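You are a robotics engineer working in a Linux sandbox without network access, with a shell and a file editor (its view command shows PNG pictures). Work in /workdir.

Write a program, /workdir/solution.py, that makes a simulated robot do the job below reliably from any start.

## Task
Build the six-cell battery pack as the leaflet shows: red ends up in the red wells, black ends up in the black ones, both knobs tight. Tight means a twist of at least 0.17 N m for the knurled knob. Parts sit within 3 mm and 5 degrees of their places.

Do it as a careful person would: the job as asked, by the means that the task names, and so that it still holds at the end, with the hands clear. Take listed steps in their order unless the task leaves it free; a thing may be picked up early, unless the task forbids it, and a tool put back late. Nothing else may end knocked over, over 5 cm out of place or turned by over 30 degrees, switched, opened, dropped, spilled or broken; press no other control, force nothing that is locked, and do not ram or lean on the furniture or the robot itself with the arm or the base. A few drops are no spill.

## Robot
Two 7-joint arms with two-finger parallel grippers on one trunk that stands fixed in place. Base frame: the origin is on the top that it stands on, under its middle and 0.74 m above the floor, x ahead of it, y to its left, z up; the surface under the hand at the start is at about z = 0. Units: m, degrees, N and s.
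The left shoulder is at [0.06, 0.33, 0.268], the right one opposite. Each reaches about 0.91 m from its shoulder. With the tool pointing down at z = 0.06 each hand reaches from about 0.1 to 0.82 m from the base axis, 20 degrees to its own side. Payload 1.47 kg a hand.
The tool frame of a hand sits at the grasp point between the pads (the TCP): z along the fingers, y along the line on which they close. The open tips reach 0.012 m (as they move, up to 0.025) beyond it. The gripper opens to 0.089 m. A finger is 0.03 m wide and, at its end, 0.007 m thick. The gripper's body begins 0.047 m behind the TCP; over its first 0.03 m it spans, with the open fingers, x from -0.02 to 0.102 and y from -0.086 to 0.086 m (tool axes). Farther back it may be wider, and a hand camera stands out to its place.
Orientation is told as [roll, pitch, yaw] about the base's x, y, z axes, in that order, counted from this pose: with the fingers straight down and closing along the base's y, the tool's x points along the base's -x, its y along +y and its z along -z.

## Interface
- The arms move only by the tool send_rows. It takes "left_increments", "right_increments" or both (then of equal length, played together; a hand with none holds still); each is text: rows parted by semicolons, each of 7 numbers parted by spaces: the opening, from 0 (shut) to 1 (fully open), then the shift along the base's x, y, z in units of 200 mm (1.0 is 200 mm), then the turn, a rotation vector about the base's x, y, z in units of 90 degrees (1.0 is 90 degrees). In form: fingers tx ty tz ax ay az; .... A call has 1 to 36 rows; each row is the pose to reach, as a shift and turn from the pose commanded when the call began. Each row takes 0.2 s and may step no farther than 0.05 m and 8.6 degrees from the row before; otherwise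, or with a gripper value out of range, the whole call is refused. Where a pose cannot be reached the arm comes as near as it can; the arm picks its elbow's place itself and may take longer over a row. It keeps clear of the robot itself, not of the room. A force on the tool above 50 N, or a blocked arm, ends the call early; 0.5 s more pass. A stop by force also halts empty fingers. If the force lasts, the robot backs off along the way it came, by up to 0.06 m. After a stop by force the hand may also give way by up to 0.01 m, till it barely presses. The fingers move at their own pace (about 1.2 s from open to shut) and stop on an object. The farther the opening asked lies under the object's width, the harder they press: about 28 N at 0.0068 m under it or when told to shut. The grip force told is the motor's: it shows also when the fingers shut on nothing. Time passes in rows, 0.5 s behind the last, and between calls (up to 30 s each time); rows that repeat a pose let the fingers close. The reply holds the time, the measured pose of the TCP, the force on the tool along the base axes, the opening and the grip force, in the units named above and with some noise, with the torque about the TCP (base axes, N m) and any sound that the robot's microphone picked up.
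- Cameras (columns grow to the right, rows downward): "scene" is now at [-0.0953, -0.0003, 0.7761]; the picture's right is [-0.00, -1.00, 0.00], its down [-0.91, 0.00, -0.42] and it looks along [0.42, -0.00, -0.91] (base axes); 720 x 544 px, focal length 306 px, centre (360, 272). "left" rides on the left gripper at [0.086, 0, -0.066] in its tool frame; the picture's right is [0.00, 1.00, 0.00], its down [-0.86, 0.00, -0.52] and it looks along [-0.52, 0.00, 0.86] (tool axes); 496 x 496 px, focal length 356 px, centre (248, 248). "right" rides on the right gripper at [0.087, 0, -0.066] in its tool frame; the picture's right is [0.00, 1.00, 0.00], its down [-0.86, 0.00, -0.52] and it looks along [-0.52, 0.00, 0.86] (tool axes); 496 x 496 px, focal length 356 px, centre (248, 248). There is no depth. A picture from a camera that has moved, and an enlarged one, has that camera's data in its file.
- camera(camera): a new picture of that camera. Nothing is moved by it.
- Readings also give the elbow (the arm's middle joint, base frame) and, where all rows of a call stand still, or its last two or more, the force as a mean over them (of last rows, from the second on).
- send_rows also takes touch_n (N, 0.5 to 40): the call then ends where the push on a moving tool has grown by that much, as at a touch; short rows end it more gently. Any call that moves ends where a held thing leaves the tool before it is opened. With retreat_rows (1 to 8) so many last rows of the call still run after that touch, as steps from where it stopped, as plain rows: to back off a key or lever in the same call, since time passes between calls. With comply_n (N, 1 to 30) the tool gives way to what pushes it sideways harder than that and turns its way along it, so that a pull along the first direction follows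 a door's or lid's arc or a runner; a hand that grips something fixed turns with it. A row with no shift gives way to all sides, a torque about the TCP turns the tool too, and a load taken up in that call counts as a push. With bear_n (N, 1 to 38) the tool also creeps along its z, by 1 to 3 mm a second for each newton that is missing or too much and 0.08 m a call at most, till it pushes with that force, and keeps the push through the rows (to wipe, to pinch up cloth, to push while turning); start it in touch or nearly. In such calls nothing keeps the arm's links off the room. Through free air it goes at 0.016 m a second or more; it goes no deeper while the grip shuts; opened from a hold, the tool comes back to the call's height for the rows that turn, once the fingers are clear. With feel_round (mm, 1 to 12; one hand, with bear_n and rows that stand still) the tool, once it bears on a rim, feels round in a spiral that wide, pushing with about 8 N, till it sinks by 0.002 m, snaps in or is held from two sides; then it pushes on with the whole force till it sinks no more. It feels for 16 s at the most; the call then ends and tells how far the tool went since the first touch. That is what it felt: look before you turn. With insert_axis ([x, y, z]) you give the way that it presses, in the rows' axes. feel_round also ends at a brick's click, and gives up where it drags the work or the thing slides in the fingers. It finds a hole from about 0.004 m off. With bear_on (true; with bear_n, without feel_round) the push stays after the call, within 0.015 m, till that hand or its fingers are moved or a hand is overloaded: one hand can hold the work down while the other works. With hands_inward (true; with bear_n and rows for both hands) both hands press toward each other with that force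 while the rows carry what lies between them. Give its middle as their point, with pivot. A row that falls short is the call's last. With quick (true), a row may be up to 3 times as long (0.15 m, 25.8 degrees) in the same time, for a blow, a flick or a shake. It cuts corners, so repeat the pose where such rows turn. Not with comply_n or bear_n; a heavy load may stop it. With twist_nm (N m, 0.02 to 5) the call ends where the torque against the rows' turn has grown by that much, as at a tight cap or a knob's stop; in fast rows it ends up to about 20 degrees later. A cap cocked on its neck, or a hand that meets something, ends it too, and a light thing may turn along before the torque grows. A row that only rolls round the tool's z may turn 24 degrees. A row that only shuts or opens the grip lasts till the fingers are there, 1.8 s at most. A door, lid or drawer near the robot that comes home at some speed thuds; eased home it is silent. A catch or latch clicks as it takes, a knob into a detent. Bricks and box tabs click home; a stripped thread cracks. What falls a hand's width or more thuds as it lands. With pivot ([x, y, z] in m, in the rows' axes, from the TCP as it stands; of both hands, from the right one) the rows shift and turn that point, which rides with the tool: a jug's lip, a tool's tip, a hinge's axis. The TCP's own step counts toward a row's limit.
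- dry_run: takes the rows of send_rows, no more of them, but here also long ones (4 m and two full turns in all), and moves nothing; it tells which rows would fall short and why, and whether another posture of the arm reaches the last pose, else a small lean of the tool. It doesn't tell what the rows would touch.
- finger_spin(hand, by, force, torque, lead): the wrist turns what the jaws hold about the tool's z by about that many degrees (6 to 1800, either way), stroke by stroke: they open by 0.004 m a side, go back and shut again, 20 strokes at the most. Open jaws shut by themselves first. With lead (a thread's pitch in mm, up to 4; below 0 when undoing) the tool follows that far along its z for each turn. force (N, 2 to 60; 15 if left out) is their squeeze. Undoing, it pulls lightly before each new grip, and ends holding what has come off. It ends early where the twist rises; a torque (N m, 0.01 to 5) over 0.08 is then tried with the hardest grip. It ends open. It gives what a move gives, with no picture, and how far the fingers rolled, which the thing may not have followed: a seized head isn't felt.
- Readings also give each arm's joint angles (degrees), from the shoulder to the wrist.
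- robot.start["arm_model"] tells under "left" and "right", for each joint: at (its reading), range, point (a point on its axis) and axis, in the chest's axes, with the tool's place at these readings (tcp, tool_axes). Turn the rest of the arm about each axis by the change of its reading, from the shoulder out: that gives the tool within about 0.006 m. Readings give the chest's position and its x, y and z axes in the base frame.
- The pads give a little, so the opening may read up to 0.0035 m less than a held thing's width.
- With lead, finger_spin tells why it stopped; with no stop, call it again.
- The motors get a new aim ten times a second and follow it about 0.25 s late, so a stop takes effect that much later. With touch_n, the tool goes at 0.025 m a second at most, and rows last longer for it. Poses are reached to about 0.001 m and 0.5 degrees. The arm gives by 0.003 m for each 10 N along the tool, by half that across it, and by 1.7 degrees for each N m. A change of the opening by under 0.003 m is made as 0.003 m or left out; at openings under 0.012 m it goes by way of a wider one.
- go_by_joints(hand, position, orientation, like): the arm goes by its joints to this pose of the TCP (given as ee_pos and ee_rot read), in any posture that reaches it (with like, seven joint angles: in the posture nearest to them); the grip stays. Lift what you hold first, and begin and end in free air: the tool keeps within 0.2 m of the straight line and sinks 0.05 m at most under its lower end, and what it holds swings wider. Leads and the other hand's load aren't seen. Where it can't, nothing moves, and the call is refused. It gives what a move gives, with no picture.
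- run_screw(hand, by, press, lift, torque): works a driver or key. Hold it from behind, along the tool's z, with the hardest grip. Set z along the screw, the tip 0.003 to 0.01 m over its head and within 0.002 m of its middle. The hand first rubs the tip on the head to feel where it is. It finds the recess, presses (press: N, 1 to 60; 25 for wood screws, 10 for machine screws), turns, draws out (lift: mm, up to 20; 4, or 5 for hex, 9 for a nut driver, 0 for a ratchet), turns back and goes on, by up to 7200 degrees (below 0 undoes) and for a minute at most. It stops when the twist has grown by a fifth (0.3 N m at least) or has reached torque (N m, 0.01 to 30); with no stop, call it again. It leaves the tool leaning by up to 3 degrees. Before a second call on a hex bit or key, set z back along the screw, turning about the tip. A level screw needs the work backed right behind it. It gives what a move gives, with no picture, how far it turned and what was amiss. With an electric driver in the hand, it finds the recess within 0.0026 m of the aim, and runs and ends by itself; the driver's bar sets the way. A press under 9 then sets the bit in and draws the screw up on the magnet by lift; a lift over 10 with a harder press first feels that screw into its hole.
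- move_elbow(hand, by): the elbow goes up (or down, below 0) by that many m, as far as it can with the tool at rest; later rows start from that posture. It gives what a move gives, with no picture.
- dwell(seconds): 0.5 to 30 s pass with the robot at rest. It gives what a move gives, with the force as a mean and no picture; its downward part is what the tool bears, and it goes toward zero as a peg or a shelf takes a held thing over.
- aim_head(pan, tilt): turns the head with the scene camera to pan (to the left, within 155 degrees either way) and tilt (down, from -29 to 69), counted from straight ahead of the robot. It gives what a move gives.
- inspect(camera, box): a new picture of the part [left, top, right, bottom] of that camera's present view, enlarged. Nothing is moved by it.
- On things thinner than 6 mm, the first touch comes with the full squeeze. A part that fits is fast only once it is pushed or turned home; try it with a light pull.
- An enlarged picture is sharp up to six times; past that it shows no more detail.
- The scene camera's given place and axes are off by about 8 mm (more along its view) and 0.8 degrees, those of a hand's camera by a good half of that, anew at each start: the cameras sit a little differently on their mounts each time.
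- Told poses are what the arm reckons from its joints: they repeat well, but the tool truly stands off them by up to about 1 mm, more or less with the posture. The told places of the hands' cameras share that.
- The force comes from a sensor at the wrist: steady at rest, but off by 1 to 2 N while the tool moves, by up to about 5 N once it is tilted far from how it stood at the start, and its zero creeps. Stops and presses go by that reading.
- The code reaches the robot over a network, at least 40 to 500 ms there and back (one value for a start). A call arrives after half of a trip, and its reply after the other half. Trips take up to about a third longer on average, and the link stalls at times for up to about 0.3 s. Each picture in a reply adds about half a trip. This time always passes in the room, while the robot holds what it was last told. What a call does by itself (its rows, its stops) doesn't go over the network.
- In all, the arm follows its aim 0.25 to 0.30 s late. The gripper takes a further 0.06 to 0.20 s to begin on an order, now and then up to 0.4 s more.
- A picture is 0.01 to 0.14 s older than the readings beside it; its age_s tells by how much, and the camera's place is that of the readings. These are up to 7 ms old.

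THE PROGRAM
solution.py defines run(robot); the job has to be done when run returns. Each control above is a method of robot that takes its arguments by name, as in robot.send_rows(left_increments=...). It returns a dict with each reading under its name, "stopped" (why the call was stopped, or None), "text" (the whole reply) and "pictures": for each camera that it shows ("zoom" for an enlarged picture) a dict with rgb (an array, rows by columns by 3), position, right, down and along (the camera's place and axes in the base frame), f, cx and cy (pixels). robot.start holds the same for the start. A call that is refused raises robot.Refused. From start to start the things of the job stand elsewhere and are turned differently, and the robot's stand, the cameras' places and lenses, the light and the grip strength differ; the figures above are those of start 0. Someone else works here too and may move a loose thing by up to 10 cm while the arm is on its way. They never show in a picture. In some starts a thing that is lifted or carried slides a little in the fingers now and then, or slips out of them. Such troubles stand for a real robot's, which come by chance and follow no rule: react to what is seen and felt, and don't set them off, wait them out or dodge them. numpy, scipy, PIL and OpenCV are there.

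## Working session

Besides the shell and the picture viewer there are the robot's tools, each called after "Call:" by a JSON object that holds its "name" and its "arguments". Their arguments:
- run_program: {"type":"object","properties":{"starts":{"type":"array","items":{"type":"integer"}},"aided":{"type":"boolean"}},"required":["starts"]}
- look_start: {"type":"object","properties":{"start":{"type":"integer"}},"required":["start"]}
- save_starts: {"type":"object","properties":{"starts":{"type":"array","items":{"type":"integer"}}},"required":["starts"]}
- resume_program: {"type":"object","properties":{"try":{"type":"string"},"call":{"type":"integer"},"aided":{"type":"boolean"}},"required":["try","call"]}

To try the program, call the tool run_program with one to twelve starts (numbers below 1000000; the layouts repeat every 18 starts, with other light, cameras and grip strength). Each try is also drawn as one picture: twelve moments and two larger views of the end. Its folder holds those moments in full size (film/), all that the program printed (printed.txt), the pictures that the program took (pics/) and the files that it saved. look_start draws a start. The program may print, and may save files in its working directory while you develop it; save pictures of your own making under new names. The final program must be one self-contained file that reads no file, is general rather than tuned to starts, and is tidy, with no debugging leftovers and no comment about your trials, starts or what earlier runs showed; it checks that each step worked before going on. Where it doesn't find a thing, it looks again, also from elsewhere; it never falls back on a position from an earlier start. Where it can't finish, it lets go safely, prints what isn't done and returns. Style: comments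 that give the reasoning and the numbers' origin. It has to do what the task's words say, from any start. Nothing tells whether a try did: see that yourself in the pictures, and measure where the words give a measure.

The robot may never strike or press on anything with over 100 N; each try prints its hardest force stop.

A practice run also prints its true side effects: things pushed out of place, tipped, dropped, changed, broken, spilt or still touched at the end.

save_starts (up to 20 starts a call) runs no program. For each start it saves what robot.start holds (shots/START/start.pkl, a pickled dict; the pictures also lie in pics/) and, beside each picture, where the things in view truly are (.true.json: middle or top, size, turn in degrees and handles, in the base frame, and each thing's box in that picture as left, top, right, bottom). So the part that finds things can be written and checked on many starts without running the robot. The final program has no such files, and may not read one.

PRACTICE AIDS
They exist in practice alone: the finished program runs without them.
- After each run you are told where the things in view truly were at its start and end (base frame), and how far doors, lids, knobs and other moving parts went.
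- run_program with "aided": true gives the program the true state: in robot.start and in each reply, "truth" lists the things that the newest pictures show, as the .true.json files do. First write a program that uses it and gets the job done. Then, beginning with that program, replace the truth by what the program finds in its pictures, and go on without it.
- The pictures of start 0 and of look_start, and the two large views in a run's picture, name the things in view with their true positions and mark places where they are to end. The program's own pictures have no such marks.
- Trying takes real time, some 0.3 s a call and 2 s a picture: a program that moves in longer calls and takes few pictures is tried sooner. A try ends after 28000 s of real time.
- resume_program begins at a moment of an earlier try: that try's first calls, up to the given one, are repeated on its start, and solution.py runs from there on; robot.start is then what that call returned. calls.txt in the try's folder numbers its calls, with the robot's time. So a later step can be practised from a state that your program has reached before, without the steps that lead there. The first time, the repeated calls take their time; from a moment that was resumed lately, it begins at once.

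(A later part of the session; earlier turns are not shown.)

```bash
cd /workdir; cat src/50_hand.py
```

```text
# ---------------------------------------------------------------- driving the robot

CRUISE = 0.16  # TCP height at which the finger tips pass 10 mm over the finished pack


class Trouble(Exception):
    """A step did not work; the job goes on from a fresh look."""


class OutOfReach(Trouble):
    """An arm did not get to a pose from the posture that it was in."""


class NotFound(Trouble):
    """A part was looked for all over the table in vain."""


def zoom_box(view, point, span):
    """A box in the view round a point, `span` metres across there (pictures are sharp up to six times)."""
    aspect = view.size / view.size.min()
    half = np.clip(view.per_mm(point) * span / MM, view.size.min() / 6, view.size.min()) * aspect / 2
    middle = np.clip(view.project(point) + 0.5, half, view.size - half)
    return [int(round(v)) for v in (*(middle - half), *(middle + half))]


class Hand:
    """One arm. Its poses are counted as its camera tells them, so that what it sees and where it goes agree."""

    def __init__(self, robot, side, readings):
        self.robot, self.side, self.readings = robot, side, readings
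        start = robot.start
        axes = Rotation.from_matrix(np.array(start["chest axes"]).T).as_matrix()
        self.chain = Chain(start["arm_model"][side], pose(axes, start["chest position"]))
        self.out = np.sign(self.chain.shoulder[1])  # +1 for the left arm
        self.mount, self.bias, self.white = np.eye(4), np.zeros(3), np.zeros(2)
        self.asked = OPEN
        self.load = None  # a Part whose pose is in the tool's axes
        self.width = 0.0  # of the load, between the pads
        self.missed = []  # poses that the arm turned out not to reach
        self.wide = View(start["pictures"][side])
        self.note_offset(self.wide)
        # Out to the side with the upper arm plumb: it hides nothing from the head and leaves the other arm room.
        self.rest = pose(upright(45 * self.out), self.chain.shoulder * [1, 1, 0] + [0.22, 0.4 * self.out, 0.3])

    def read(self, name):
        return self.readings[f"{self.side}_{name}"]

    def read_pose(self):
        return pose(Rotation.from_euler("xyz", self.read("ee_rot"), degrees=True).as_matrix() @ DOWN,
                    self.read("ee_pos"))

    def note_offset(self, view):
        view.tool = view.told @ inv(CAMERA)
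        read = self.read_pose()
        self.offset = np.concatenate([view.tool[:3, 3] - read[:3, 3], rotvec(view.tool[:3, :3] @ read[:3, :3].T)])

    @property
    def pose(self):
        return nudged(self.read_pose(), self.offset)

    @property
    def opening(self):
        return self.read("opening")

    @property
    def force(self):
        return np.array(self.readings.get(f"{self.side}_mean force", self.read("ft_force")), float)

    def holds(self):
        """Whether the part that was taken is still between the pads, which give by up to 3.5 mm."""
        return self.load is not None and self.opening > self.width - 4.5 * MM

    def call(self, control, **arguments):
        try:
            reply = getattr(self.robot, control)(**arguments)
        except self.robot.Refused as refusal:
            raise Trouble(f"{control} was refused: {refusal}") from refusal
        if f"{self.side}_ee_pos" in reply:
            self.readings.update(reply)
        DEV.call(self, control, arguments, reply)  # DEV
        return reply

    def rows(self, poses):
        """The arm takes its aims in whole millimetres and half degrees, so whole steps of these land nearest."""
        now, last, rows = self.pose, np.zeros(3), []
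        for T in poses:
            spin = np.degrees(rotvec(T[:3, :3] @ now[:3, :3].T))
            last = min((spin, spin - 360 * unit(spin)), key=lambda v: np.linalg.norm(v - last))
            rows.append((self.asked / OPEN, *np.round((T[:3, 3] - now[:3, 3]) / MM) / 200, *np.round(2 * last) / 180))
        return {f"{self.side}_increments": ";".join(" ".join(f"{v:.6f}" for v in row) for row in rows)}

    def play(self, poses, **options):
        """Goes through the poses, a row each; returns why the move stopped early, or None."""
        poses = list(poses)
        while poses:
            # A row is a turn from the call's start; past half a circle that is a poor way to tell a lean.
            now = self.pose
            n = next((i for i, T in enumerate(poses[:36]) if apart(T, now)[1] > 170), 36)
            reply = self.call("send_rows", **self.rows(poses[:n]), **options)
            if any("out of reach" in key or "leant on" in key for key in reply):
                self.missed.append(poses[-1])
                raise OutOfReach(f"the {self.side} arm did not get freely to a pose")
            if reply["stopped"]:
                return reply["stopped"]
            poses = poses[n:]
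        return None

    def cruise(self, poses, **options):
        """Like play, for long ways: eight rows at a time, before which the elbow is put back on top."""
        for first in range(0, len(poses), 8):
            self.raise_elbow()
            stop = self.play(poses[first:first + 8], **options)
            if stop:
                return stop
        return None

    def line(self, goal, speed=0.15, **options):
        """A straight move; rows last 0.2 s and may turn 8.6 degrees."""
        now = self.pose
        step = np.concatenate([goal[:3, 3] - now[:3, 3], rotvec(goal[:3, :3] @ now[:3, :3].T)])
        distance, degrees = apart(goal, now)
        n = int(np.ceil(max(distance / (0.2 * speed), degrees / 7, 1)))
        return self.play([nudged(now, step * k / n) for k in range(1, n + 1)] + [goal], **options)

    def go(self, goal, speed=0.15):
        """A straight move that should meet nothing."""
        stop = self.line(goal, speed)
        if stop:
            raise Trouble(f"the {self.side} arm was stopped: {stop}")

    def settle(self, goal, point=(0, 0, 0), speed=0.05):
        """Goes to the pose, till that point (tool axes) is as near to its place as the arm's steps allow."""
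        for again in range(3):
            now = self.pose
            turned = again < 2 and np.degrees(np.abs(rotvec(goal[:3, :3] @ now[:3, :3].T))).max() > 0.35
            R = (goal if turned else now)[:3, :3]
            aim = pose(R, apply(goal, point) - R @ point)
            if not turned and (np.abs(aim[:3, 3] - now[:3, 3]) < np.array([0.6 + 0.1 * again] * 2 + [1]) * MM).all():
                break
            self.go(aim, speed)

    def shift(self, by, speed=0.04):
        self.go(shifted(self.pose, by), speed)

    def feel(self, by, speed, push=3):
        """A straight move that ends at a touch of so many newtons; returns whether it did."""
        stop = self.line(shifted(self.pose, by), speed, touch_n=push)
        if stop and "as much as was asked" not in stop:
            raise Trouble(f"the {self.side} arm was stopped: {stop}")
        return bool(stop)

    def fingers(self, opening):
        self.asked = float(np.clip(opening, 0, OPEN))
        self.play([self.pose] * 3)

    @property
    def askew(self):
        """How far the upper arm or the forearm has rolled from the elbow-up posture that the plans count on."""
        return np.abs(self.chain.solve(self.pose)[0][0] - self.read("joint angles"))[[2, 4]].max()

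    @property
    def sag(self):
        """How much lower the forearm lies than in the elbow-up posture."""
        planned, actual = self.chain.forearm(np.array([self.chain.solve(self.pose)[0][0], self.read("joint angles")]))
        return (planned - actual)[:, 2].max()

    def raise_elbow(self):
        """The upper arm rolls bit by bit as the wrist winds; past 55 degrees the elbow would soon swing out."""
        limit, before = 55, np.inf
        while limit < abs(self.read("joint angles")[2]) < before - 4:
            limit, before = 30, abs(self.read("joint angles")[2])
            self.call("move_elbow", hand=self.side, by=0.3)

    def take_posture(self, q):
        R, p = (value[0] for value in self.chain.forward(q[None])[:2])
        self.call("go_by_joints", hand=self.side, position=p.tolist(), like=q.tolist(),
                  orientation=Rotation.from_matrix(R @ DOWN).as_euler("xyz", degrees=True).tolist())

    def go_to_rest(self):
        """Has the arm rise and go to the rest pose by its joints, which unwinds it."""
        with contextlib.suppress(OutOfReach):
            self.rise(self.rest[2, 3] - 5 * MM)
        rest = self.chain.solve(self.rest)[0][0]
        with contextlib.suppress(Trouble):
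            return self.take_posture(rest)
        # A flipped wrist swings the tool wider than one call may. Level the forearm, swing it out along the table,
        # away from the wall behind the leaflets, and turn the wrist back there, 30 degrees at a time.
        aside = np.array([80 * np.sign(rest[0]), 15, 0, 75, *rest[4:]])
        for joints in ([1, 3], [0, 2], [5], [4], [6]):
            for _ in range(9):
                q = np.array(self.read("joint angles"))
                to_go = np.abs(aside - q)[joints].max()
                if to_go > 10:
                    q[joints] += (aside - q)[joints] * min(1, 30 / to_go)
                    self.take_posture(q)
        return self.take_posture(rest)

    def rise(self, height):
        if self.pose[2, 3] < height:
            self.raise_elbow()
            self.shift((height - self.pose[2, 3]) * Z, 0.1)

    def reaches(self, poses):
        """Asks the robot whether the arm gets to these poses in turn."""
        return "every row is in reach" in self.call("dry_run", **self.rows(poses))["text"]

    def strain(self, poses, world):
        """A cost for each pose, from nearness to the joints' limits and to things; infinite if it cannot be taken."""
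        q, room = self.chain.solve(poses)
        arm = self.chain.forearm(q)
        other_arm = pillar(np.eye(4), self.chain.shoulder * [1, -1, 1] / MM, 90, 0, 700)
        things = [thing for thing in world.solids() if thing not in world.feet] + [other_arm]
        gap = np.min([thing.distance(arm).min(1) for thing in things], 0) - FOREARM
        # The arm chooses its own elbow, which shifts the last joint by some tens of degrees, for better or worse.
        last = (self.chain.range[6, 1] - np.abs(q[:, 6])) / 3
        across = np.maximum(0, -self.out * poses[:, 1, 3])
        misses = alike(poses, self.missed)
        cost = 8 / np.maximum(np.minimum(room, last), 0.6) + 0.01 / (np.abs(gap) + 0.005) + 8 * across + 10 * misses
        return np.where((room > 5) & (gap > 0) & (misses < 2), cost, np.inf), q

    def look(self, point=None, span=0.1):
        """A picture of the hand's camera, enlarged round the point if one is given."""
        if point is None:
            picture = self.call("camera", camera=self.side)["pictures"][self.side]
        else:
            self.wide.pose = self.pose @ CAMERA @ self.mount
            box = zoom_box(self.wide, point, span)
            picture = self.call("inspect", camera=self.side, box=box)["pictures"]["zoom"]
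        view = View(picture, self.mount, self.bias, self.white)
        self.note_offset(view)
        view.fingers = [(piece, view.tool, 0.8 * MM) for piece in finger_shape(self.opening)]
        if self.load:
            view.held = [(piece, view.tool @ self.load.pose, 0.8 * MM) for piece in self.load.kind.shape
                         if piece.planes is not None]
        DEV.view(self.side, view)  # DEV
        return view

    def route(self, start, joints, goal, height):
        """Poses up to that height, across, and down to the goal, winding the wrist the way its joints allow."""
        first, last = self.chain.solve([start, goal])[0]
        first[6] = joints[6] + wrap(first[6] - joints[6])

        def split(R):
            lean = swing(-Z, R[:, 2])
            return rotvec(lean), heading(-(lean.T @ R)[:, 0])

        by_joints = self.chain.forward(np.linspace(first, last, 24))[0]
        yaws = np.unwrap([split(R)[1] for R in by_joints], period=360)
        (lean0, yaw0), (lean1, yaw1) = split(start[:3, :3]), split(goal[:3, :3])
        winding = yaws[-1] - yaws[0]
        winding += wrap(yaw1 - yaw0 - winding)
        a, b = (np.append(T[:2, 3], max(T[2, 3], height)) for T in (start, goal))
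        degrees = np.hypot(winding, np.degrees(np.linalg.norm(lean1 - lean0)))
        # The elbow folds up at about 0.2 m from the shoulder: swing round it rather than cut across.
        hub, shares = self.chain.shoulder[:2], np.linspace(0, 1, 101)
        path = a + (b - a) * shares[:, None]
        radii = np.linalg.norm(path[:, :2] - hub, axis=1, keepdims=True)
        widening = np.linalg.norm(b - a) + degrees / 500
        least = np.minimum(radii[0] + widening * shares, radii[-1] + widening * shares[::-1]).clip(0, 0.28)
        path[:, :2] = hub + unit(path[:, :2] - hub) * np.maximum(radii, least[:, None])
        # Rows of 30 mm and 7 degrees at the most.
        rows = np.append(0, np.cumsum(np.maximum(np.linalg.norm(np.diff(path, axis=0), axis=1) / 0.03, degrees / 700)))
        across = []
        for f in np.interp(np.linspace(0, rows[-1], int(rows[-1]) + 2)[1:], rows, shares):
            lean = Rotation.from_rotvec(lean0 + (lean1 - lean0) * f).as_matrix()
            across.append(pose(lean @ turn(Z, yaw0 + winding * f) @ DOWN, [np.interp(f, shares, p) for p in path.T]))

        def climb(T, z0, z1):
            steps = int(np.ceil(abs(z1 - z0) / 0.025 - 1e-6))
            return [pose(T[:3, :3], (*T[:2, 3], z)) for z in np.linspace(z0, z1, steps + 1)[1:]]

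        # Rows cut corners, so each corner's pose is given twice.
        up, down = climb(start, start[2, 3], a[2]), climb(goal, b[2], goal[2, 3])
        return up + up[-1:], across + across[-1:], down + down[-1:]
```

```bash
cd /workdir; cat src/65_plan.py src/70_station.py | head -c 29500
```

```text
# ---------------------------------------------------------------- choosing grips

LEAST_ROOM = 1.2 * MM  # what the arm's steps and a close look may be off by together


class Seat:
    """A part's place in the pack, in the carrier's axes."""

    def __init__(self, name, kind, xy, z, mouth, flip=False):
        self.name, self.kind = name, kind
        self.up = -1 if flip else 1  # which way the part's own z points when it is in
        self.pose = pose(turn(X, 180 * flip), (*xy, z * MM))
        self.mouth = mouth * MM      # how far above its seat the part first meets the pack
        yaws = range(0, 360, 15) if kind.round else (0,) if kind is COVER else (0, 180)
        self.ways = np.array([pose(turn(Z, yaw) @ self.pose[:3, :3], self.pose[:3, 3]) for yaw in yaws])
        self.part = None

    def holds(self, part, carrier):
        """Whether the part sits here, well within the task's 3 mm and 5 degrees."""
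        misses = np.array([apart(part.pose, way) for way in carrier @ self.ways])
        degrees = angle(part.pose[:3, 2], self.up * Z) if self.kind.round else misses[:, 1].min()
        return part.kind is self.kind and misses[0, 0] < 2.5 * MM and degrees < 3.5


class Grip:
    """A way to take a part: the tool's pose in the part's axes, and how it comes in."""

    def __init__(self, tool, width, cost):
        self.tool, self.width, self.cost = tool, width, cost
        self.hand = self.opening = self.way_out = None
        self.target = None  # the part's pose where it is to be put


def grips(part, up, square):
    """The grips worth trying on the part as it lies, each with a cost for how poorly it holds.

    In a square grip the fingers lie along the part's axis and come from the end that is to be on top.
    """
    kind, R = part.kind, part.pose[:3, :3]
    if kind.round:
        level = R.T @ np.cross(Z, R[:, 2]) if abs(R[2, 2]) < 0.999 else R.T @ X
        closings = [turn(Z, a) @ unit(level * [1, 1, 0]) for a in range(0, 360, 15)] + [Z, -Z]
    else:
        closings = [s * axis for axis, half in zip(np.eye(3), kind.half) if half < 0.03 for s in (1, -1)]
    out = []
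    for closing in closings:
        c = R @ closing
        if abs(c[2]) > (0.72 if kind.plate else 0.6):  # a plate at 45 degrees has no flatter way
            continue
        # Where the pads can touch: a line along a round part, a square within its end, or a face less its edges.
        half, width = kind.half * (1 - np.abs(closing)), 2 * kind.half @ np.abs(closing)
        if kind.round:
            half, width = (0.6 * half, width) if closing[2] else (kind.half * Z, 2 * kind.half[0])
        half = np.maximum(half - 0.7 * MM, 0)
        spacing = (1 if kind.round else 2) * MM
        touch = np.array(list(itertools.product(*(np.linspace(-h, h, 1 + int(2 * h / spacing)) for h in half))))
        if kind is BRIDGE:
            touch = touch[touch[:, 2] > -2.6 * MM]
        steepest = tool_axes(closing, -R[2])[:, 1]
        alongs = [turn(closing, lean) @ steepest for lean in range(-70, 71, 10)]
        if abs(closing[2]) < 0.5:
            alongs = [a for a in alongs if angle(a, -up * Z) > 3 and not square] + [-up * Z]
        elif square:
            continue
        for along in alongs:
            lean = angle(R @ along, -Z)
            if lean > 71:
                continue
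            axes = tool_axes(along, closing)
            x, _, z = (touch @ axes).T
            step = max(4 * MM, np.ptp(x) / 8)
            # Held far from its middle, a part would turn in the fingers when it meets the pack.
            steps = int(min(np.ptp(x) / 2 + 8 * MM, (0 if kind.round else 30 * MM) if square else 1) / step)
            for u in step * np.arange(-steps, steps + 1):
                under = np.abs(x - u) < 13 * MM
                for depth in np.array([5, 7, 9, 11, 14, 20]) * MM if under.any() else ():
                    tip = z[under].min() + depth
                    held = under & (z < tip - 1.3 * MM)
                    length = np.hypot(np.ptp(x[held]), np.ptp(z[held]))
                    if length > 4 * MM:
                        cost = 12 * MM / min(length, 25 * MM) + 5 * MM / depth + abs(u) / (25 * MM) + lean / 40
                        tool = pose(axes, axes @ (u, 0, tip - tip_reach(width)))
                        out.append(Grip(tool, width, cost + 2 * abs(c[2])))
    return sorted(out, key=lambda grip: grip.cost)


def tightness(room):
    """A cost that grows as the room shrinks."""
    return np.where(room < LEAST_ROOM, np.inf, 4 * MM / np.clip(room, LEAST_ROOM, 12 * MM))


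def way_clear(tools, width, part):
    """For each tool pose, the shift up in the fingers' own plane after which they clear the part by 10 mm."""
    ups = unit(Z - tools[:, 2:3, 1] * tools[:, :3, 1])
    tips = block((-16 * MM, -width / 2, 0), (16 * MM, width / 2, tip_reach(width)))
    lowest = np.einsum("nij,kj,ni->nk", tools[:, :3, :3], tips, ups).min(1) + (tools[:, :3, 3] * ups).sum(1)
    return ups * ((apply(part.pose, part.kind.points) @ ups.T).max(0) - lowest + 10 * MM)[:, None]


def takeable(candidates, part, hands, world):
    """Those of the grips that a hand can get to, with the costs of getting there added."""
    others, out = world.without(part).solids(), []
    for width in {grip.width for grip in candidates}:
        group = [grip for grip in candidates if grip.width == width]
        tools = part.pose @ np.array([grip.tool for grip in group])
        ways = way_clear(tools, width, part)
        cost, openings = np.full(len(group), np.inf), np.zeros(len(group))
        todo = np.flatnonzero(gripper(width - 2 * MM).room(tools, others, 2 * MM) > LEAST_ROOM)
        for gap, extra in ((6 * MM, 0), (3 * MM, 0.7)):
            opened, room = gripper(width + 2 * gap), np.zeros(len(group))
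            room[todo] = 12 * MM
            for share in (0, 0.4, 1, 2):
                free = np.flatnonzero(room > LEAST_ROOM)
                on_way = tools[free]
                on_way[:, :3, 3] += share * ways[free]
                room[free] = np.minimum(room[free], opened.room(on_way, others))
                if share < 1:
                    room[free[opened.room(on_way, [part.solid()], 2 * MM) < 1.5 * MM]] = 0
            better = tightness(room) + extra < cost
            cost[better], openings[better] = tightness(room)[better] + extra, width + 2 * gap
            todo = todo[cost[todo] > 1]
        free = np.flatnonzero(np.isfinite(cost))
        for hand in hands if len(free) else ():
            for k, strain in zip(free, hand.strain(tools[free], world)[0]):
                if np.isfinite(strain):
                    grip = copy.copy(group[k])
                    grip.hand, grip.opening, grip.way_out = hand, openings[k], ways[k]
                    grip.cost += cost[k] + strain
                    out.append(grip)
    return sorted(out, key=lambda grip: grip.cost)


def release_height(kind, tools, width, solids):
    """How far short of its seat each tool pose has to stop so that the opening fingers touch nothing, and its room."""
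    short, room, todo = np.zeros(len(tools)), np.zeros(len(tools)), np.arange(len(tools))
    # Only a cell is guided deep enough (22 mm) to be let slide the rest of the way.
    for height in np.arange(0, 15 if kind is CELL else 1, 2) * MM:
        raised = tools[todo]
        raised[:, 2, 3] += height
        short[todo], room[todo] = height, gripper(width - 2 * MM, width + LET_GO).room(raised, solids)
        todo = todo[room[todo] < 1.5 * MM]
    return short, room


def straight_in(part, seat, hands, world):
    """Grips with which the part can go from where it lies into its seat, the best first."""
    taken, targets = takeable(grips(part, seat.up, True), part, hands, world), world.carrier @ seat.ways
    for hand, width in {(grip.hand, grip.width) for grip in taken}:
        group = [grip for grip in taken if grip.hand is hand and grip.width == width]
        tools = np.concatenate([targets @ grip.tool for grip in group])
        _, first, same = np.unique(tools.round(4).reshape(-1, 16) + 0.0, axis=0, return_index=True, return_inverse=True)
        tools = tools[first]
        short, room = release_height(part.kind, tools, width, world.without(part).solids())
        strain, q = hand.strain(tools, world)
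        cost = tightness(room) + short / (10 * MM) + strain
        if part.kind is KNOB:  # its thread is to be started in one turn of the wrist
            cost += np.maximum(0, 250 - hand.chain.wind(q[:, 6])) / 40
        # The camera sees most of the pack from one of its ends.
        cost += np.abs(tools[:, :3, 0] @ world.carrier[:3, 1]) / 2
        for grip, costs in zip(group, cost[same.reshape(len(group), -1)]):
            grip.cost, grip.target = grip.cost + costs.min(), targets[costs.argmin()]
    # An easy plan costs 3 to 8; one that costs twice that is better split in two by way of the board.
    return sorted((grip for grip in taken if grip.cost < 16), key=lambda grip: grip.cost)


def rest_poses(kind, grip, top):
    """Ways to set down a part held with that tool pose: its own direction `top` up, or so nearly that it settles.

    Gives the cost and the part's turn for each. A bridge or a knob rights itself from 50 degrees, so 24 is safe.
    """
    tool, on_face = grip.tool, abs(top[2]) > 0.9
    slack = (0,) if kind is CELL and on_face else (0, 12, 24) if on_face or kind is CELL else (0, 8)
    # The cover is too wide for a grip that would turn it over in two steps. Held by its upper end, it can be let tip
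    # over from much steeper, and passes between the fingers as it does.
    if kind is COVER and on_face and -tool[0, 3] * np.sign(tool[0, 2]) > 25 * MM:
        slack += (40, 50, 60)
    fingers, out = gripper(grip.width, grip.width + 2 * LET_GO), []
    for off in slack:
        lean = angle(top, -tool[:3, 2])
        if lean - off < 71 and (off == 0 or lean > off):
            R = swing(turn(np.cross(top, -tool[:3, 2]) + 1e-9, off) @ top, Z)
            room = (fingers.points @ (R[2] @ tool[:3, :3]) - fingers.wants).min() + R[2] @ tool[:3, 3] + kind.depth(R)
            out.append((float(tightness(room)) + (lean - off) / 40 + off / 16, R))
    return [option for option in out if np.isfinite(option[0])]


def free_spot(kind, R, grip, world):
    """The best place and heading on the board at which to set the part down, turned by R; and its cost."""
    spots = apply(world.board, [(x, y, BOARD - DECK) for x in np.arange(-0.28, 0.29, 0.02)
                                for y in np.arange(-0.06, 0.125, 0.02)])
    solids = world.solids()
    edge = np.minimum(0.31 - np.abs(apply(inv(world.board), spots)[:, 0]), apply(inv(world.board), spots)[:, 1] + 0.09)
    # Room all round lets the part settle and be taken again from any side.
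    around = np.min([thing.distance(spots + 0.006 * Z) for thing in solids[2:]] + [edge + 0.008], 0)
    around -= kind.half[0] if kind is CELL and abs(R[2, 2]) > 0.9 else kind.size / 2
    best = np.argsort(-around)[:40]
    best = best[around[best] > (-0.02 if kind.plate else 0.006)]
    if not len(best):
        return np.inf, None
    let_go = pose(R, kind.depth(R) * Z)
    lying = kind.settled(let_go)
    places = np.array([pose(turn(Z, yaw), spots[k]) @ pose(None, lying[:3, 3] * [-1, -1, 0])
                       for k in best for yaw in range(0, 360, 30)])
    targets = places @ let_go
    tools = targets @ grip.tool
    strain, q = grip.hand.strain(tools, world)
    # With its elbow folded by 160 degrees the arm begins to meet its own shoulder.
    cost = np.repeat(0.025 / np.clip(around[best], 0.005, 0.04), 12) + strain + np.maximum(0, q[:, 3] - 150) / 4
    if kind is COVER:  # lying along the board, it leaves room for a hand that leans far over to turn it
        cost += 6 * np.abs(targets[:, :3, 0] @ world.board[:3, 1])
    free = np.flatnonzero(np.isfinite(cost))
    # Things may stand a few millimetres off where the head's camera saw them.
    room = np.min([gripper(grip.width, grip.width + 2 * LET_GO).room(tools[free], solids[2:], 0.02)]
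                  + [bulk(kind).room(places[free] @ T, solids[2:], 0.02) for T in (let_go, lying)], 0)
    cost[free] += tightness(room - 5 * MM) * 2
    return cost.min(), targets[cost.argmin()]


def by_way_of_board(part, seat, hands, world, daring):
    """Yields grips with which the part can be set down on the board nearer to the way it goes in."""
    kind, top = part.kind, seat.up * Z
    now = part.pose[2, :3]  # the part's own direction that points up

    def sideways(grip):
        if kind.round:
            return unit(-grip.tool[:3, 2] * [1, 1, 0] + 1e-9)
        axis = Y if kind.plate else X
        # A plate would stand on its edge for good; leaning by 33 degrees, it sinks onto its face as the fingers leave.
        return unit(0.65 * top * kind.plate - axis * np.sign(grip.tool[:3, 2] @ axis + 1e-9))

    # Right way up if a grip allows it; else onto its side; else just to a place with more room.
    tops = [lambda grip: top, sideways] + [lambda grip: -top] * bool(now @ top < -0.5)
    candidates, world = grips(part, seat.up, False), world.without(part)
    for top_of in tops:
        options = []
        for grip in candidates:
            if abs(top_of(grip) @ grip.tool[:3, 1]) < (0.6 if kind.plate else 0.5):
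                options += [(grip.cost + cost, grip, R) for cost, R in rest_poses(kind, grip, top_of(grip))]
        options.sort(key=lambda option: option[0])
        for first in range(0, len(options), 300):
            batch = []
            for cost, grip, R in options[first:first + 300]:
                batch.append(copy.copy(grip))
                batch[-1].cost, batch[-1].target = cost, R
            plans, tried = [], []
            for grip in takeable(batch, part, hands, world.without(part, daring)):
                # Grips that differ only in depth would find the same places.
                axes = grip.target @ grip.tool[:3, :3]
                if len(tried) < 8 and not any(hand is grip.hand and np.abs(axes[2] - row).max() < 0.1
                                              for hand, row in tried):
                    tried.append((grip.hand, axes[2]))
                    cost, grip.target = free_spot(kind, grip.target, grip, world)
                    grip.cost += cost
                    plans.append(grip)
            yield from sorted((grip for grip in plans if np.isfinite(grip.cost)), key=lambda grip: grip.cost)


def push_starts(part, way):
    """Yields poses from which the shut fingers can push the part that way, how far off it they are, and a cost.

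    They push with their flat side. Leaning in their own plane, they dip one corner of their tips into narrow gaps.
    """
    points, aside = apply(part.pose, bulk(part.kind).points), np.cross(Z, way)
    low, top = points[:, 2].min(), points[:, 2].max()
    ahead, beside = ((points - part.middle) @ axis for axis in (way, aside))
    starts = []
    for offset in np.array([0, -10, 10]) * MM:
        # A finger is 32 mm wide, and its knuckle stands 14 mm off the shut fingers' middle.
        back, met = (ahead[np.abs(beside - offset) < width].min(initial=0) for width in (25 * MM, 5 * MM))
        starts += [(part.middle + offset * aside + (back - 17 * MM) * way, height, lean, met - back + 10 * MM)
                   for height in np.array([4, 8, 15]) * MM for lean in (-33, -20, 0, 20, 40)
                   if low + height < top - 5 * MM]
    if part.kind is GRID and part.tilt < 10:  # a corner fits 6 mm deep into its holes
        starts += [(apply(part.pose, (*well, 0)), 8 * MM, 40, 3 * MM) for well in WELLS]
    for (at, height, lean, gap), side in itertools.product(starts, (90, -90)):
        R = upright(heading(way) + side) @ turn(Y, lean)
        corner = (-15.75 * MM * np.sign(lean), 0, tip_reach(0))
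        yield pose(R, (*at[:2], low + height) - R @ corner), gap, (abs((at - part.middle) @ aside) + height) / (8 * MM)


def pushes(part, hands, world):
    """Ways to push the part 25 mm toward where it can be taken, the best first: a hand, its pose and its shift."""
    world, points = world.without(part, daring=True), apply(part.pose, bulk(part.kind).points)
    others, some_grips, options = world.solids(), grips(part, 1, False)[::7], []
    for way in ring(1, 0, n=12) if not world.over_pack(part.middle) else ():
        gaps = np.array([[thing.distance(points + by * MM * way).min() for thing in others] for by in (0, 8, 16, 25)])
        blocked = (gaps < np.minimum(gaps[0], 4 * MM) - MM).any()
        if blocked or world.floor(part.middle + 40 * MM * way) != world.floor(part.middle):
            continue
        tools, travel, cost = map(np.array, zip(*push_starts(part, way)))
        slides = (travel + 25 * MM)[:, None] * way
        cost += tightness(np.min([gripper(0).room([shifted(T, share * by) for T, by in zip(tools, slides)], others)
                                  for share in (0, 0.5, 1)], 0))
        if np.isfinite(cost).any():
            # What counts is how many good grips there are afterwards; failing any, how much room.
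            after = takeable(some_grips, Part(part.kind, shifted(part.pose, 25 * MM * way)), hands, world)
            cost += (10 * MM / (np.maximum(gaps[-1], 0) + 10 * MM)).sum()
            cost -= way @ unit(world.carrier[:3, 3] - part.middle) / 2  # both arms work best round the pack
            cost -= np.log(0.001 + sum(grip.cost ** -2 for grip in after))
            for hand in hands:
                options += zip(cost + hand.strain(tools, world)[0], itertools.repeat(hand), tools, slides)
    return [push for cost, *push in sorted(options, key=lambda option: option[0]) if np.isfinite(cost)]
# ---------------------------------------------------------------- moving about and looking

class Station:
    """The robot at its table: both hands, the head's camera, and what they have found."""

    def __init__(self, robot):
        self.readings = dict(robot.start)
        self.hands = [Hand(robot, side, self.readings) for side in ("left", "right")]
        self.world = None
        self.head_mount, self.head_white = np.eye(4), np.zeros(2)
        DEV.job = self  # DEV

    # -- moving

    def park(self, hand):
        def away():
            return apart(hand.pose, hand.rest)[0] > 0.02

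        # Rows would only wind up an arm whose wrist has flipped over.
        if away() and hand.read("joint angles")[5] > 0:
            with contextlib.suppress(OutOfReach):
                self.travel(hand, hand.rest)
        if away():
            hand.go_to_rest()
        elif hand.askew > 15:
            with contextlib.suppress(Trouble):
                hand.go_to_rest()

    def make_way(self, hand):
        """Parks the other hand, and this one too if its arm has to be straightened."""
        for other in self.hands:
            if other is not hand or hand.askew > 50 and not hand.load:
                self.park(other)

    def course(self, hand, start, joints, goal, openings, load):
        """Poses up, across and down to the goal, no higher than it takes for fingers and load to clear everything."""
        height = hand.rest[2, 3]
        if self.world is not None:
            # The robot keeps clear of itself, and going higher would not help with that.
            solids = [thing for thing in self.world.solids() if thing not in (self.world.mast, *self.world.feet)]
            bodies = [(gripper(*(round(o, 2) for o in openings)), np.eye(4))]
            bodies += [(bulk(load.kind), load.pose)] if load else []
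            # Someone may stand a cell anywhere meanwhile: stay over a standing cell's top in any case.
            sag = min((apply(at, cloud.points) @ T[2, :3]).min() for cloud, at in bodies for T in (start, goal))
            for level in np.arange(BOARD + 82 * MM - sag, height, 0.015):
                up, across, down = hand.route(start, joints, goal, level)
                if all(cloud.room(np.array(across) @ at, solids).min() > 10 * MM for cloud, at in bodies):
                    return up, across, down
        return hand.route(start, joints, goal, height)

    def rehearse(self, hand, opening, legs):
        """Has the robot try the legs, each a goal and a load, without moving; returns the first goal out of reach."""
        poses, joints = [hand.pose], hand.read("joint angles")
        for goal, load in legs:
            up, across, down = self.course(hand, poses[-1], joints, goal, [opening], load)
            # A dry run takes 36 rows, but long ones.
            poses += up[-1:] + across[::-(len(across) // 12 + 1)][::-1] + down[::-(len(down) // 4 + 1)][::-1]
            if not hand.reaches(poses[1:]):
                return goal
            joints = hand.chain.solve(goal)[0][0]
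        return None

    def travel(self, hand, goal):
        if goal is not hand.rest:
            self.make_way(hand)
        for _ in range(2):
            up, across, down = self.course(hand, hand.pose, hand.read("joint angles"), goal,
                                           [hand.opening, hand.asked], hand.load)
            # Near the table the hand feels its way, which is slower.
            high = [T for T in down if T[2, 3] > CRUISE - MM and not hand.load]
            stop = hand.cruise(up + across + high)
            if stop or goal is hand.rest or hand.sag < 0.09:
                stop = stop or hand.cruise(down[len(high):], touch_n=5)
                if stop:
                    raise Trouble(f"the {hand.side} arm was stopped on its way: {stop}")
                return
            # The arm picks its elbow's place itself; swung this far out, it would bring the forearm down on things.
            hand.go_to_rest()
        hand.missed.append(goal)
        raise OutOfReach(f"the {hand.side} elbow swings out")

    # -- looking

    def head_look(self, point=None, span=0.4):
        """A picture of the head's camera, enlarged round the point if one is given."""
        call = self.hands[0].call
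        if point is None:
            view = self.head = View(call("camera", camera="scene")["pictures"]["scene"], self.head_mount)
        else:
            box = zoom_box(self.head, point, span)
            view = View(call("inspect", camera="scene", box=box)["pictures"]["zoom"], self.head_mount)
        view.white = self.head_white
        DEV.view("scene", view)  # DEV
        return view

    def vantage(self, part, span, hands, seen_from):
        """The hand and the pose for a clear look at the part, from another side than the earlier ones."""
        world = self.world
        poses = np.array([over(part.middle, yaw, slant, height) for yaw in range(0, 360, 30)
                          for slant in (15, 34) for height in (CRUISE, CRUISE + 0.06, CRUISE + 0.13)])
        eyes = (poses @ CAMERA)[:, :3, 3]
        marks = apply(part.pose, bulk(part.kind).points[::5])
        blockers = [(piece, inv(at), grow) for piece, at, grow in world.blockers(part, part.middle)]
        distance = np.linalg.norm(eyes - part.middle, axis=1)
        cost = 8 * distance + 40 * np.maximum(0, span - 1.39 * distance)  # a picture spans 1.39 times its distance
        for k, eye in enumerate(eyes):
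            hidden = [piece.hides(apply(back, eye), apply(back, marks), grow) for piece, back, grow in blockers]
            cost[k] += 8 * np.any(hidden, axis=0).mean()
            cost[k] += sum(max(0, 40 - angle(eye - part.middle, e - part.middle)) / 6 for e in seen_from)
        cost[gripper(OPEN).room(poses, world.solids()) < 10 * MM] = np.inf
        options = []
        for hand in hands:
            strain, q = hand.strain(poses, world)
            total = cost + strain + np.abs(q - hand.read("joint angles")).max(1) / 120
            options.append((total.min(), hand, poses[total.argmin()]))
        least, hand, goal = min(options, key=lambda option: option[0])
        if np.isinf(least):
            raise Trouble(f"no hand can look at the {part.kind.name}")
        return hand, goal

    def find_kit(self):
        """Finds the kit with the head's camera; returns the carrier's pose as that camera tells it."""
        for hand in self.hands:
            self.park(hand)
        for pan in (None, 0, 30, -30):
            if pan is not None:
                self.hands[0].call("aim_head", pan=pan, tilt=62)
            board = find_board(self.head_look())
            if board is not None:
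                carrier, score = find_carrier(self.head_look(board[:3, 3], 0.25), levelled(board, DECK))
                DEV.log("kit", DEV.P(board), DEV.P(carrier), score)  # DEV
                if score > 0.6:
                    self.world = World(levelled(carrier, DECK), [hand.chain.shoulder for hand in self.hands])
                    return carrier
        raise Trouble("the kit's board and carrier were not found")

    def true_hand(self, hand, first):
        """Finds how the hand's camera sits on its mount, from its own fingers and the carrier."""
        world, carrier_views, finger_views = self.world, [], []
        outward = heading(world.carrier[:3, 3] - hand.chain.shoulder)
        for yaw, height in ((80, 0.16), (0, 0.21), (-80, 0.16)):
            self.travel(hand, over(world.carrier[:3, 3], outward + yaw * hand.out, 28, height))
            carrier_views.append(hand.look(world.carrier[:3, 3], 0.17))
        # Over the light table the black fingers stand out best.
        self.park(hand)
        for opening, span in ((40 * MM, 0.1), (OPEN, 0.2)):
            hand.fingers(opening)
            view = hand.look(hand.pose[:3, 3], span)
            view.fingers = []
            finger_views.append((view, finger_shape(hand.opening)))
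        tries = [true_camera(pose(None, z * Z), world.carrier, finger_views, [], (9, 6, 4, 2.5, 1.5))
                 for z in (-9 * MM, 0, 9 * MM)]
        mount = max(tries, key=lambda t: t[2])[0]
        carrier_views[1].pose = carrier_views[1].told @ mount
        # The head's camera, not yet trued, may be 40 mm off.
        carrier = find_carrier(carrier_views[1], world.carrier, 3)[0]
        mount, carrier, score = true_camera(mount, carrier, finger_views, carrier_views, (5, 3, 2, 1.2, 0.8))
        DEV.log("mount", hand.side, mount[:3, 3] / MM, np.degrees(rotvec(mount[:3, :3])), DEV.P(carrier), score)  # DEV
        if first:
            world.board = world.carrier = levelled(carrier, DECK)
            self.red_wells = red_wells(carrier_views[1], carrier)
        if score < 0.72:  # one well off, four of the six still fit
            raise Trouble(f"the {hand.side} camera could not be trued")
        # Each arm's reckoning is off by a millimetre or so: count both from where the carrier stands.
        hand.mount, hand.white = mount, white_of(carrier_views[1], carrier)
        hand.bias = hand.bias + world.carrier[:3, 3] - carrier[:3, 3]
        hand.offset[:3] += world.carrier[:3, 3] - carrier[:3, 3]

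    def true_head(self, carrier):
        """Sets the head's camera right: it showed the carrier at that pose, and the hands measured the true one."""
        board = self.world.board
        views = [self.head_look(apply(carrier, (x, 0.03, 0))) for x in (-0.17, 0.17)]
        # The board's long edges tell the camera's aim better than the small carrier does.
        seen, score = fit(BOARD_SHAPE + CARRIER, carrier, views, (8, 5, 3, 2, 1.5), (0.02, 0.02, 0.02, 1, 1, 2), 5)
        DEV.log("head", DEV.P(seen), score)  # DEV
        if score < 0.7:
            seen = carrier
        self.head_white = white_of(views[0], seen)
        self.head.pose = board @ inv(seen) @ self.head.pose
        self.head_mount = inv(self.head.told) @ self.head.pose

    def survey(self, span=0.44):
        """Finds the loose parts afresh with the head's camera, the arms out of its way."""
        for hand in self.hands:
            self.park(hand)
        world, known = self.world, self.world.loose
        world.loose = [part for part in known if world.over_pack(part.middle)]  # too hidden to find again
        depth = world.board[0, 3] + 0.14  # from the robot to the leaflets
        views = [self.head_look(np.append(depth / 2 + 0.03, apply(world.board, (x, 0, -0.02))[1:]), depth)
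                 for x in (0, -0.27, 0.27, -0.54, 0.54) if abs(x) < span]
        for kind, view in itertools.product(KINDS, views):
            spot(kind, view, world, span)
        # A part that is lacking now may just be hidden from the head.
        for part in known:
            if len(world.all(part.kind)) < part.kind.count and world.is_new(part, span):
                world.loose.append(part)
        DEV.log("survey", *[p.kind.name[:2] + DEV.P(p.pose) for p in world.loose])  # DEV

    def look_round(self, part, span, count=2):
        """Pictures of the part from different sides, by the hand that sees it best."""
        hands, views = self.hands, []
        for _ in range(count):
            hand, goal = self.vantage(part, span, hands, [view.eye for view in views])
            hands, hand.asked = [hand], OPEN
            self.travel(hand, goal)
            views.append(hand.look(part.middle, span))
        return views

    def rummage(self, kind, place):
        """Looks from three sides for a part that is not yet known, within 0.12 m of the place."""
        world = self.world
        views = self.look_round(Part(kind, pose(None, (*place[:2], DECK))), 0.4, 3)
        part = seek(kind, [Sighting(view, world) for view in views], place, world)
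        DEV.log("rummage", kind.name, place / MM, part and (DEV.P(part.pose), "
```

```bash
cd /workdir; cat src/75_handle.py; tail -n 40 src/70_station.py
```

```text
# ---------------------------------------------------------------- taking and putting

CREEP = 0.005  # m/s: the arm stops 0.25 s late and gives 0.3 mm per N, so a touch at this speed ends 4 N harder
# Offsets at which a part that does not go in is tried again, the nearest first: mm along x and y, and degrees.
SEARCH = sorted(itertools.product(range(-2, 3), range(-2, 3), (0, -0.5, 0.5)),
                key=lambda s: np.hypot(s[0], s[1]) + 2.4 * abs(s[2]))
TIGHT, TIGHT_ENOUGH = 0.25, 0.2  # N m: the task asks for 0.17, and the wrist's sensor is off by a few hundredths
LEAD = 0.8 * MM  # M5
ON_PACK = (4, 3, 2, 1), (0.5 * MM, 0.5 * MM, 5 * MM, 2, 2, 2)  # for confirm(): wells and studs fix all but the height


class Handler(Station):
    """Takes parts, measures them in the fingers, and puts them down."""

    def __init__(self, robot):
        super().__init__(robot)
        self.pushed = []  # where a part lay, and which way it was pushed

    def confirm(self, hand, part, reaches, firm):
        """The part where one more picture shows it, close to where it should be; None if it is not there."""
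        view = hand.look(part.middle, part.kind.size + 0.05)
        view.blockers = self.world.blockers(part, part.middle)
        T, score = fit(part.kind.shape, part.pose, [view], reaches, firm)
        DEV.log("confirm", DEV.D(T, part.pose), "%.2f" % score)  # DEV
        return Part(part.kind, T, score) if score > THERE else None

    def pick(self, part, grip):
        hand, kind = grip.hand, part.kind
        hand.asked = grip.opening
        self.travel(hand, shifted(part.pose @ grip.tool, grip.way_out))
        # A last look from here: the part may have been moved, and the arm errs here as it will at the grip.
        lean = 1e-3 if np.abs(part.pose[2, :3]).max() > 0.9999 else 1
        seen = self.confirm(hand, part, (3, 2, 1.2, 0.8), (3 * MM, 3 * MM, 0.3 * MM, lean, lean, 2))
        if seen is None or apart(seen.pose, part.pose)[0] > 4 * MM:
            raise Trouble(f"the {kind.name} has moved")
        goal = seen.pose @ grip.tool
        hand.settle(shifted(goal, grip.way_out))
        hover = hand.pose
        if not hand.feel(-grip.way_out, 0.015, 3.5):
            hand.settle(goal, tip_reach(grip.width) * Z, 0.02)
            hand.fingers(0)
        # The pads give by up to 3.5 mm.
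        if hand.asked or not -4.5 * MM < hand.opening - grip.width < 2 * MM:
            hand.fingers(grip.opening)
            hand.go(hover, 0.04)
            hand.missed.append(goal)
            raise Trouble(f"the fingers did not close on the {kind.name}")
        self.world.loose.remove(part)
        # Closing has drawn the part to the middle and squared it to the pads.
        held = inv(hand.pose) @ seen.pose
        R = swing(held[:3, :3] @ grip.tool[:3, 1], Y) @ held[:3, :3]
        hand.load, hand.width = Part(kind, pose(R, held[:3, 3] * [1, 0, 1])), grip.width
        hand.shift(np.linalg.norm(grip.way_out) * Z)  # straight up, as it may hang on a post
        self.weigh_up(hand)

    def weigh_up(self, hand):
        """Measures where the held part sits in the fingers, and whether it has slid since the last look."""
        load = hand.load
        view = hand.look(apply(hand.pose, load.middle), load.kind.size + 0.04).seen_from_tool()
        # The pads fix the part along their y, and about their x and z; it can only slide between them.
        T, score = fit(load.kind.shape, load.pose, [view], (1.5, 1, 0.7), (0.7 * MM, 0.2 * MM, 0.3 * MM, 0.3, 0.7, 0.3))
        tries = [fit(load.kind.shape, shifted(load.pose, view.down * by * MM), [view], (4, 3, 2, 1.2, 0.7),
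                     (1.5 * MM, 0.2 * MM, 3 * MM, 0.3, 6, 0.3)) for by in (0, 4, 8)]
        slid, better = max(tries, key=lambda t: t[1])
        DEV.held(load, T, score, slid, better)  # DEV
        least = THERE
        if better > score + 0.1:
            T, score, least = slid, better, SURE
        if score < least or not hand.holds():
            raise Trouble(f"the {load.kind.name} does not sit in the fingers as it should")
        load.pose = T

    def let_go(self, hand, gap):
        """Opens the fingers by that much and draws them clear; returns the part, which is then a loose one."""
        part = Part(hand.load.kind, hand.pose @ hand.load.pose)
        hand.fingers(hand.width + gap)
        hand.load = None
        self.world.loose.append(part)
        hand.shift(way_clear(hand.pose[None], hand.width, part)[0], 0.03)
        return part

    def carry(self, hand, target, height):
        """Brings the held part to that height over the target, and sees how it sits in the fingers there."""
        self.travel(hand, shifted(target @ inv(hand.load.pose), height * Z))
        self.weigh_up(hand)

    def set_down(self, hand, target):
        """Lowers the held part at the target till it touches the board, and leaves it there."""
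        self.carry(hand, target, 15 * MM)
        hand.settle(shifted(target @ inv(hand.load.pose), 15 * MM * Z))
        hand.feel(-20 * MM * Z, CREEP, 2.5)
        DEV.log("set down at", DEV.D(hand.pose @ hand.load.pose, target))  # DEV
        part = self.let_go(hand, 2 * LET_GO)
        part.pose = part.kind.settled(part.pose)

    def put_aside(self, hand):
        """Gets rid of the held part after a trouble, when it may hang from the fingers otherwise than is thought."""
        held = Part(hand.load.kind, hand.pose @ hand.load.pose)
        if not self.world.on_stud(held):  # there its thread may have taken, and it would lift the pack
            grip, R = Grip(inv(hand.load.pose), hand.width, 0), held.pose[:3, :3]
            grip.hand = hand
            spots = (free_spot(held.kind, turned, grip, self.world) for turned in (squared(R), R))
            goal = next((target @ grip.tool for cost, target in spots if np.isfinite(cost)), None)
            if goal is None:
                raise Trouble(f"there is no room to set the {held.kind.name} down")
            high = CRUISE + 0.06  # room for a plate that hangs by its end
            hand.rise(high)
            self.travel(hand, pose(goal[:3, :3], (*goal[:2, 3], high)))
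            hand.feel((goal[2, 3] - 5 * MM - high) * Z, CREEP, 2.5)
        self.let_go(hand, 2 * LET_GO)

    def sight_pack(self, hand):
        """The carrier's pose as this arm, in this posture, reckons it."""
        world = self.world
        view = hand.look(world.carrier[:3, 3] + (world.top - DECK) / 2 * Z, 0.17)
        view.blockers = world.blockers(CARRIER, world.carrier[:3, 3]) + view.held
        T, score = fit(CARRIER, world.carrier, [view], (2.5, 1.5, 1, 0.7), (2 * MM, 2 * MM, 0.3 * MM, 0.01, 0.01, 1))
        DEV.log("carrier", DEV.D(T, world.carrier), "%.2f" % score)  # DEV
        return T if score > SURE else world.carrier

    def line_up(self, hand, seat, target):
        """Brings the held part to 3 mm over the mouth of its seat; returns the tool's pose with the part seated."""
        world, kind, load = self.world, seat.kind, hand.load
        entry = max(seat.mouth, world.top - target[2, 3] + kind.half[2] if kind is CELL else 0)
        end = -seat.up * kind.half[2] * Z  # the end that goes in first
        self.carry(hand, target, entry + 10 * MM)
        if entry > seat.mouth + 10 * MM:  # it passes between other cells, 4 mm from each
            hand.settle(shifted(target @ inv(load.pose), (entry + 5 * MM) * Z), apply(load.pose, end))
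            if hand.feel((seat.mouth + 3 * MM - entry) * Z, 0.02, 3.5):
                raise Trouble(f"the {kind.name} met something above its place")
            self.weigh_up(hand)
        goal = self.sight_pack(hand) @ inv(world.carrier) @ target @ inv(load.pose)
        hand.settle(shifted(goal, (seat.mouth + 3 * MM) * Z), apply(load.pose, end), 0.02)
        DEV.log("miss", (apply(hand.pose @ load.pose, end) - apply(goal @ load.pose, end))[:2] / MM, DEV.D(hand.pose, goal))  # DEV
        return goal

    def insert(self, hand, seat, target):
        """Lowers the held part into its seat, as far as the fingers have room; feels for the way where it catches."""
        goal = self.line_up(hand, seat, target)
        short = release_height(seat.kind, (target @ inv(hand.load.pose))[None], hand.width, self.world.solids())[0][0]
        first, free = hand.pose, hand.force
        at, untried = SEARCH[0], [s for s in SEARCH[1:] if not (seat.kind.round and s[2])]
        for _ in range(24):
            hand.feel((goal[2, 3] + (short or -3 * MM) - hand.pose[2, 3]) * Z, CREEP)
            DEV.log("peck", at, "short %d left %.1f" % (short / MM, (hand.pose[2, 3] - goal[2, 3]) / MM), DEV.D(hand.pose, first))  # DEV
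            if hand.pose[2, 3] - goal[2, 3] < short + min(2.5 * MM, seat.mouth / 2):
                return
            # Press with about 6 N: a chamfer then leads the part in, or at least tells which way to go.
            hand.shift(-2 * MM * Z, CREEP)
            push = hand.force - free
            DEV.log("press", push, np.array(hand.read("moment")) * 100)  # DEV
            if push[2] > 2.5:
                hint = (*np.add(at[:2], np.round(unit(push[:2]))), at[2])
                at = untried.pop(untried.index(hint) if np.hypot(*push[:2]) > 0.8 and hint in untried else 0)
                hand.shift(4 * MM * Z, 0.02)
                hand.go(pose(turn(Z, at[2]) @ first[:3, :3], (*first[:2, 3] + np.array(at[:2]) * MM, hand.pose[2, 3])))
        raise Trouble(f"the {seat.kind.name} does not go in")

    def start_thread(self, hand, seat, target):
        """Sets the held knob on its stud and turns it till a light pull shows that the thread has taken."""
        self.line_up(hand, seat, target)
        first = hand.pose
        for at in [s for s in SEARCH if not s[2]][:9]:
            hand.settle(shifted(first, np.array(at) * MM), speed=0.02)
            above, free = hand.pose, hand.force
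            if not hand.feel(-8 * MM * Z, CREEP):
                raise Trouble("the knob missed its stud")
            hand.shift(-1 * MM * Z, CREEP)
            DEV.log("stud", at, DEV.D(hand.pose @ hand.load.pose, target), hand.force - free)  # DEV
            angles = np.arange(7, min(300, hand.chain.wind(hand.read("joint angles")[6]) - 15), 7)
            turns = [hand.load.pose @ pose(turn(Z, -a)) @ inv(hand.load.pose) for a in angles]
            if hand.play([hand.pose @ T for T in turns]):
                raise Trouble("the knob jams on its stud")
            DEV.log("turned", angles[-1], hand.force - free)  # DEV
            # Each millimetre pulls with about 3 N more; twice that would lift the pack's end.
            for _ in range(5):
                hand.shift(MM * Z, CREEP)
                DEV.log("pull", free[2] - hand.force[2])  # DEV
                if free[2] - hand.force[2] > 2:
                    hand.shift(-MM * Z, CREEP)
                    return
            hand.play([above @ T for T in turns[::-1]])
        raise Trouble("the knob's thread does not take")

    def screw_on(self, hand, seat, target):
        """Screws the held knob onto its stud; returns it as a loose part, still to be checked."""
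        self.start_thread(hand, seat, target)
        knob, hand.load = Part(KNOB, hand.pose @ hand.load.pose), None
        self.world.loose.append(knob)
        self.run_down(hand, knob.middle)
        hand.shift(20 * MM * Z)
        return knob

    def run_down(self, hand, axis):
        """Spins the knob between the fingers till it is tight; `axis` is a point on its stud."""
        slips = []
        for _ in range(10):  # it has six turns to go
            stop = hand.call("finger_spin", hand=hand.side, by=720, force=20, torque=TIGHT, lead=LEAD / MM)["stopped"]
            hand.asked = hand.opening
            if stop:
                # Weak fingers slip round the knob before TIGHT is reached; the reply tells at what twist.
                slips += [float(twist) for twist in re.findall(r"about (\d+\.\d+) N m", stop)]
                if "rose to the torque" in stop or len(slips) > 1 and max(slips) >= TIGHT_ENOUGH:
                    return
                if not 0 < len(slips) < 3:
                    raise Trouble(f"the knob could not be turned: {stop}")
            # The strokes leave the tool leaning by a degree or so.
            hand.settle(pose(upright(heading(hand.pose[:3, 0])), (*axis[:2], hand.pose[2, 3])), speed=0.02)
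        raise Trouble("the knob does not get tight")

    def tighten(self, knob):
        """Takes a knob that is already on its stud and runs it down."""
        world = self.world
        plans = takeable(grips(knob, 1, True), knob, self.hands, world)
        if not plans:
            raise Trouble("the knob on the stud cannot be reached")
        grip = plans[0]
        hand, hand.asked = grip.hand, grip.opening
        self.travel(hand, shifted(knob.pose @ grip.tool, grip.way_out))
        seen = self.confirm(hand, knob, *ON_PACK)
        if seen is None:
            raise Trouble("the knob is not on its stud")
        hand.settle(shifted(levelled(seen.pose, seen.middle[2]) @ grip.tool, grip.way_out))
        if hand.feel(-grip.way_out, 0.015, 3.5):
            raise Trouble("a finger met something beside the knob")
        self.run_down(hand, seen.middle)
        hand.shift(grip.way_out)

    def nudge(self, part):
        """Pushes a part that the fingers cannot get round; a push that did not move it is not tried twice."""
        for hand, tool, slide in pushes(part, self.hands, self.world)[:150]:
            push = np.append(part.middle, 20 * MM * unit(slide))
            if any(np.linalg.norm(push - done) < 8 * MM for done in self.pushed) or alike(tool[None], hand.missed):
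                continue
            self.make_way(hand)
            if self.rehearse(hand, 0, [(tool, None), (shifted(tool, slide), None)]) is None:
                break
            hand.missed.append(tool)
        else:
            self.pushed.clear()
            raise Trouble(f"the {part.kind.name} cannot be taken where it lies")
        self.pushed.append(push)
        hand.asked = 0
        self.travel(hand, shifted(tool, 20 * MM * Z))
        hand.settle(shifted(tool, 20 * MM * Z))
        if not hand.feel(-20 * MM * Z, CREEP):
            hand.feel(slide, 0.01, 10)
            DEV.log("nudged", slide / MM, hand.force)  # DEV
            hand.shift(-3 * MM * unit(slide))
        hand.shift(25 * MM * Z)
        self.survey()
        part = seek(kind, [Sighting(view, world) for view in views], place, world)
        DEV.log("rummage", kind.name, place / MM, part and (DEV.P(part.pose), "%.2f" % part.score))  # DEV
        if part:
            world.loose.append(part)

    def search(self, kind):
        """Looks for a lacking part: with the head, with a hand where one was lost and all over, then farther out."""
        world = self.world
        places = apply(world.board, [(x, y, 0) for x in (0, -0.2, 0.2, -0.4, 0.4) for y in (0.08, -0.1)])
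        looks = [functools.partial(self.rummage, kind, place) for place in (*world.missing[kind][:-3:-1], *places)]
        for look in (self.survey, *looks, functools.partial(self.survey, 0.8)):
            with contextlib.suppress(Trouble):
                look()
            if any(part.kind is kind for part in world.loose):
                return

    def examine(self, part):
        """Measures a part from two sides with a hand's camera; looks over its neighbours too."""
        world, views = self.world, self.look_round(part, max(0.15, part.kind.size + 0.06))
        found = identify(part.kind, [Sighting(view, world, part) for view in views], part.middle, 0.018, world, part)
        if part in world.loose:
            world.loose.remove(part)
        if found is None:
            world.missing[part.kind].append(part.middle)
            raise Trouble(f"the {part.kind.name} is not where it was seen")
        DEV.log("examined", part.kind.name, DEV.P(found.pose), "%.2f" % found.score, "was", DEV.P(part.pose))  # DEV
        world.loose.append(found)
        for other in world.loose[:-1]:
            if all(view.inside(view.project(other.middle), 40) for view in views):
                better = identify(other.kind, [Sighting(view, world, other) for view in views], other.middle, 0.012,
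                                  world, other)
                other.pose = (better or other).pose
        return found


def over(point, yaw, slant, height):
    """The upright tool pose at that height from which the camera sees the point `slant` degrees off plumb."""
    R = upright(yaw)
    back = (height - CAMERA[2, 3] - point[2]) * np.tan(np.radians(slant)) - CAMERA[0, 3]
    return pose(R, (*(point + back * R[:, 0])[:2], height))
```

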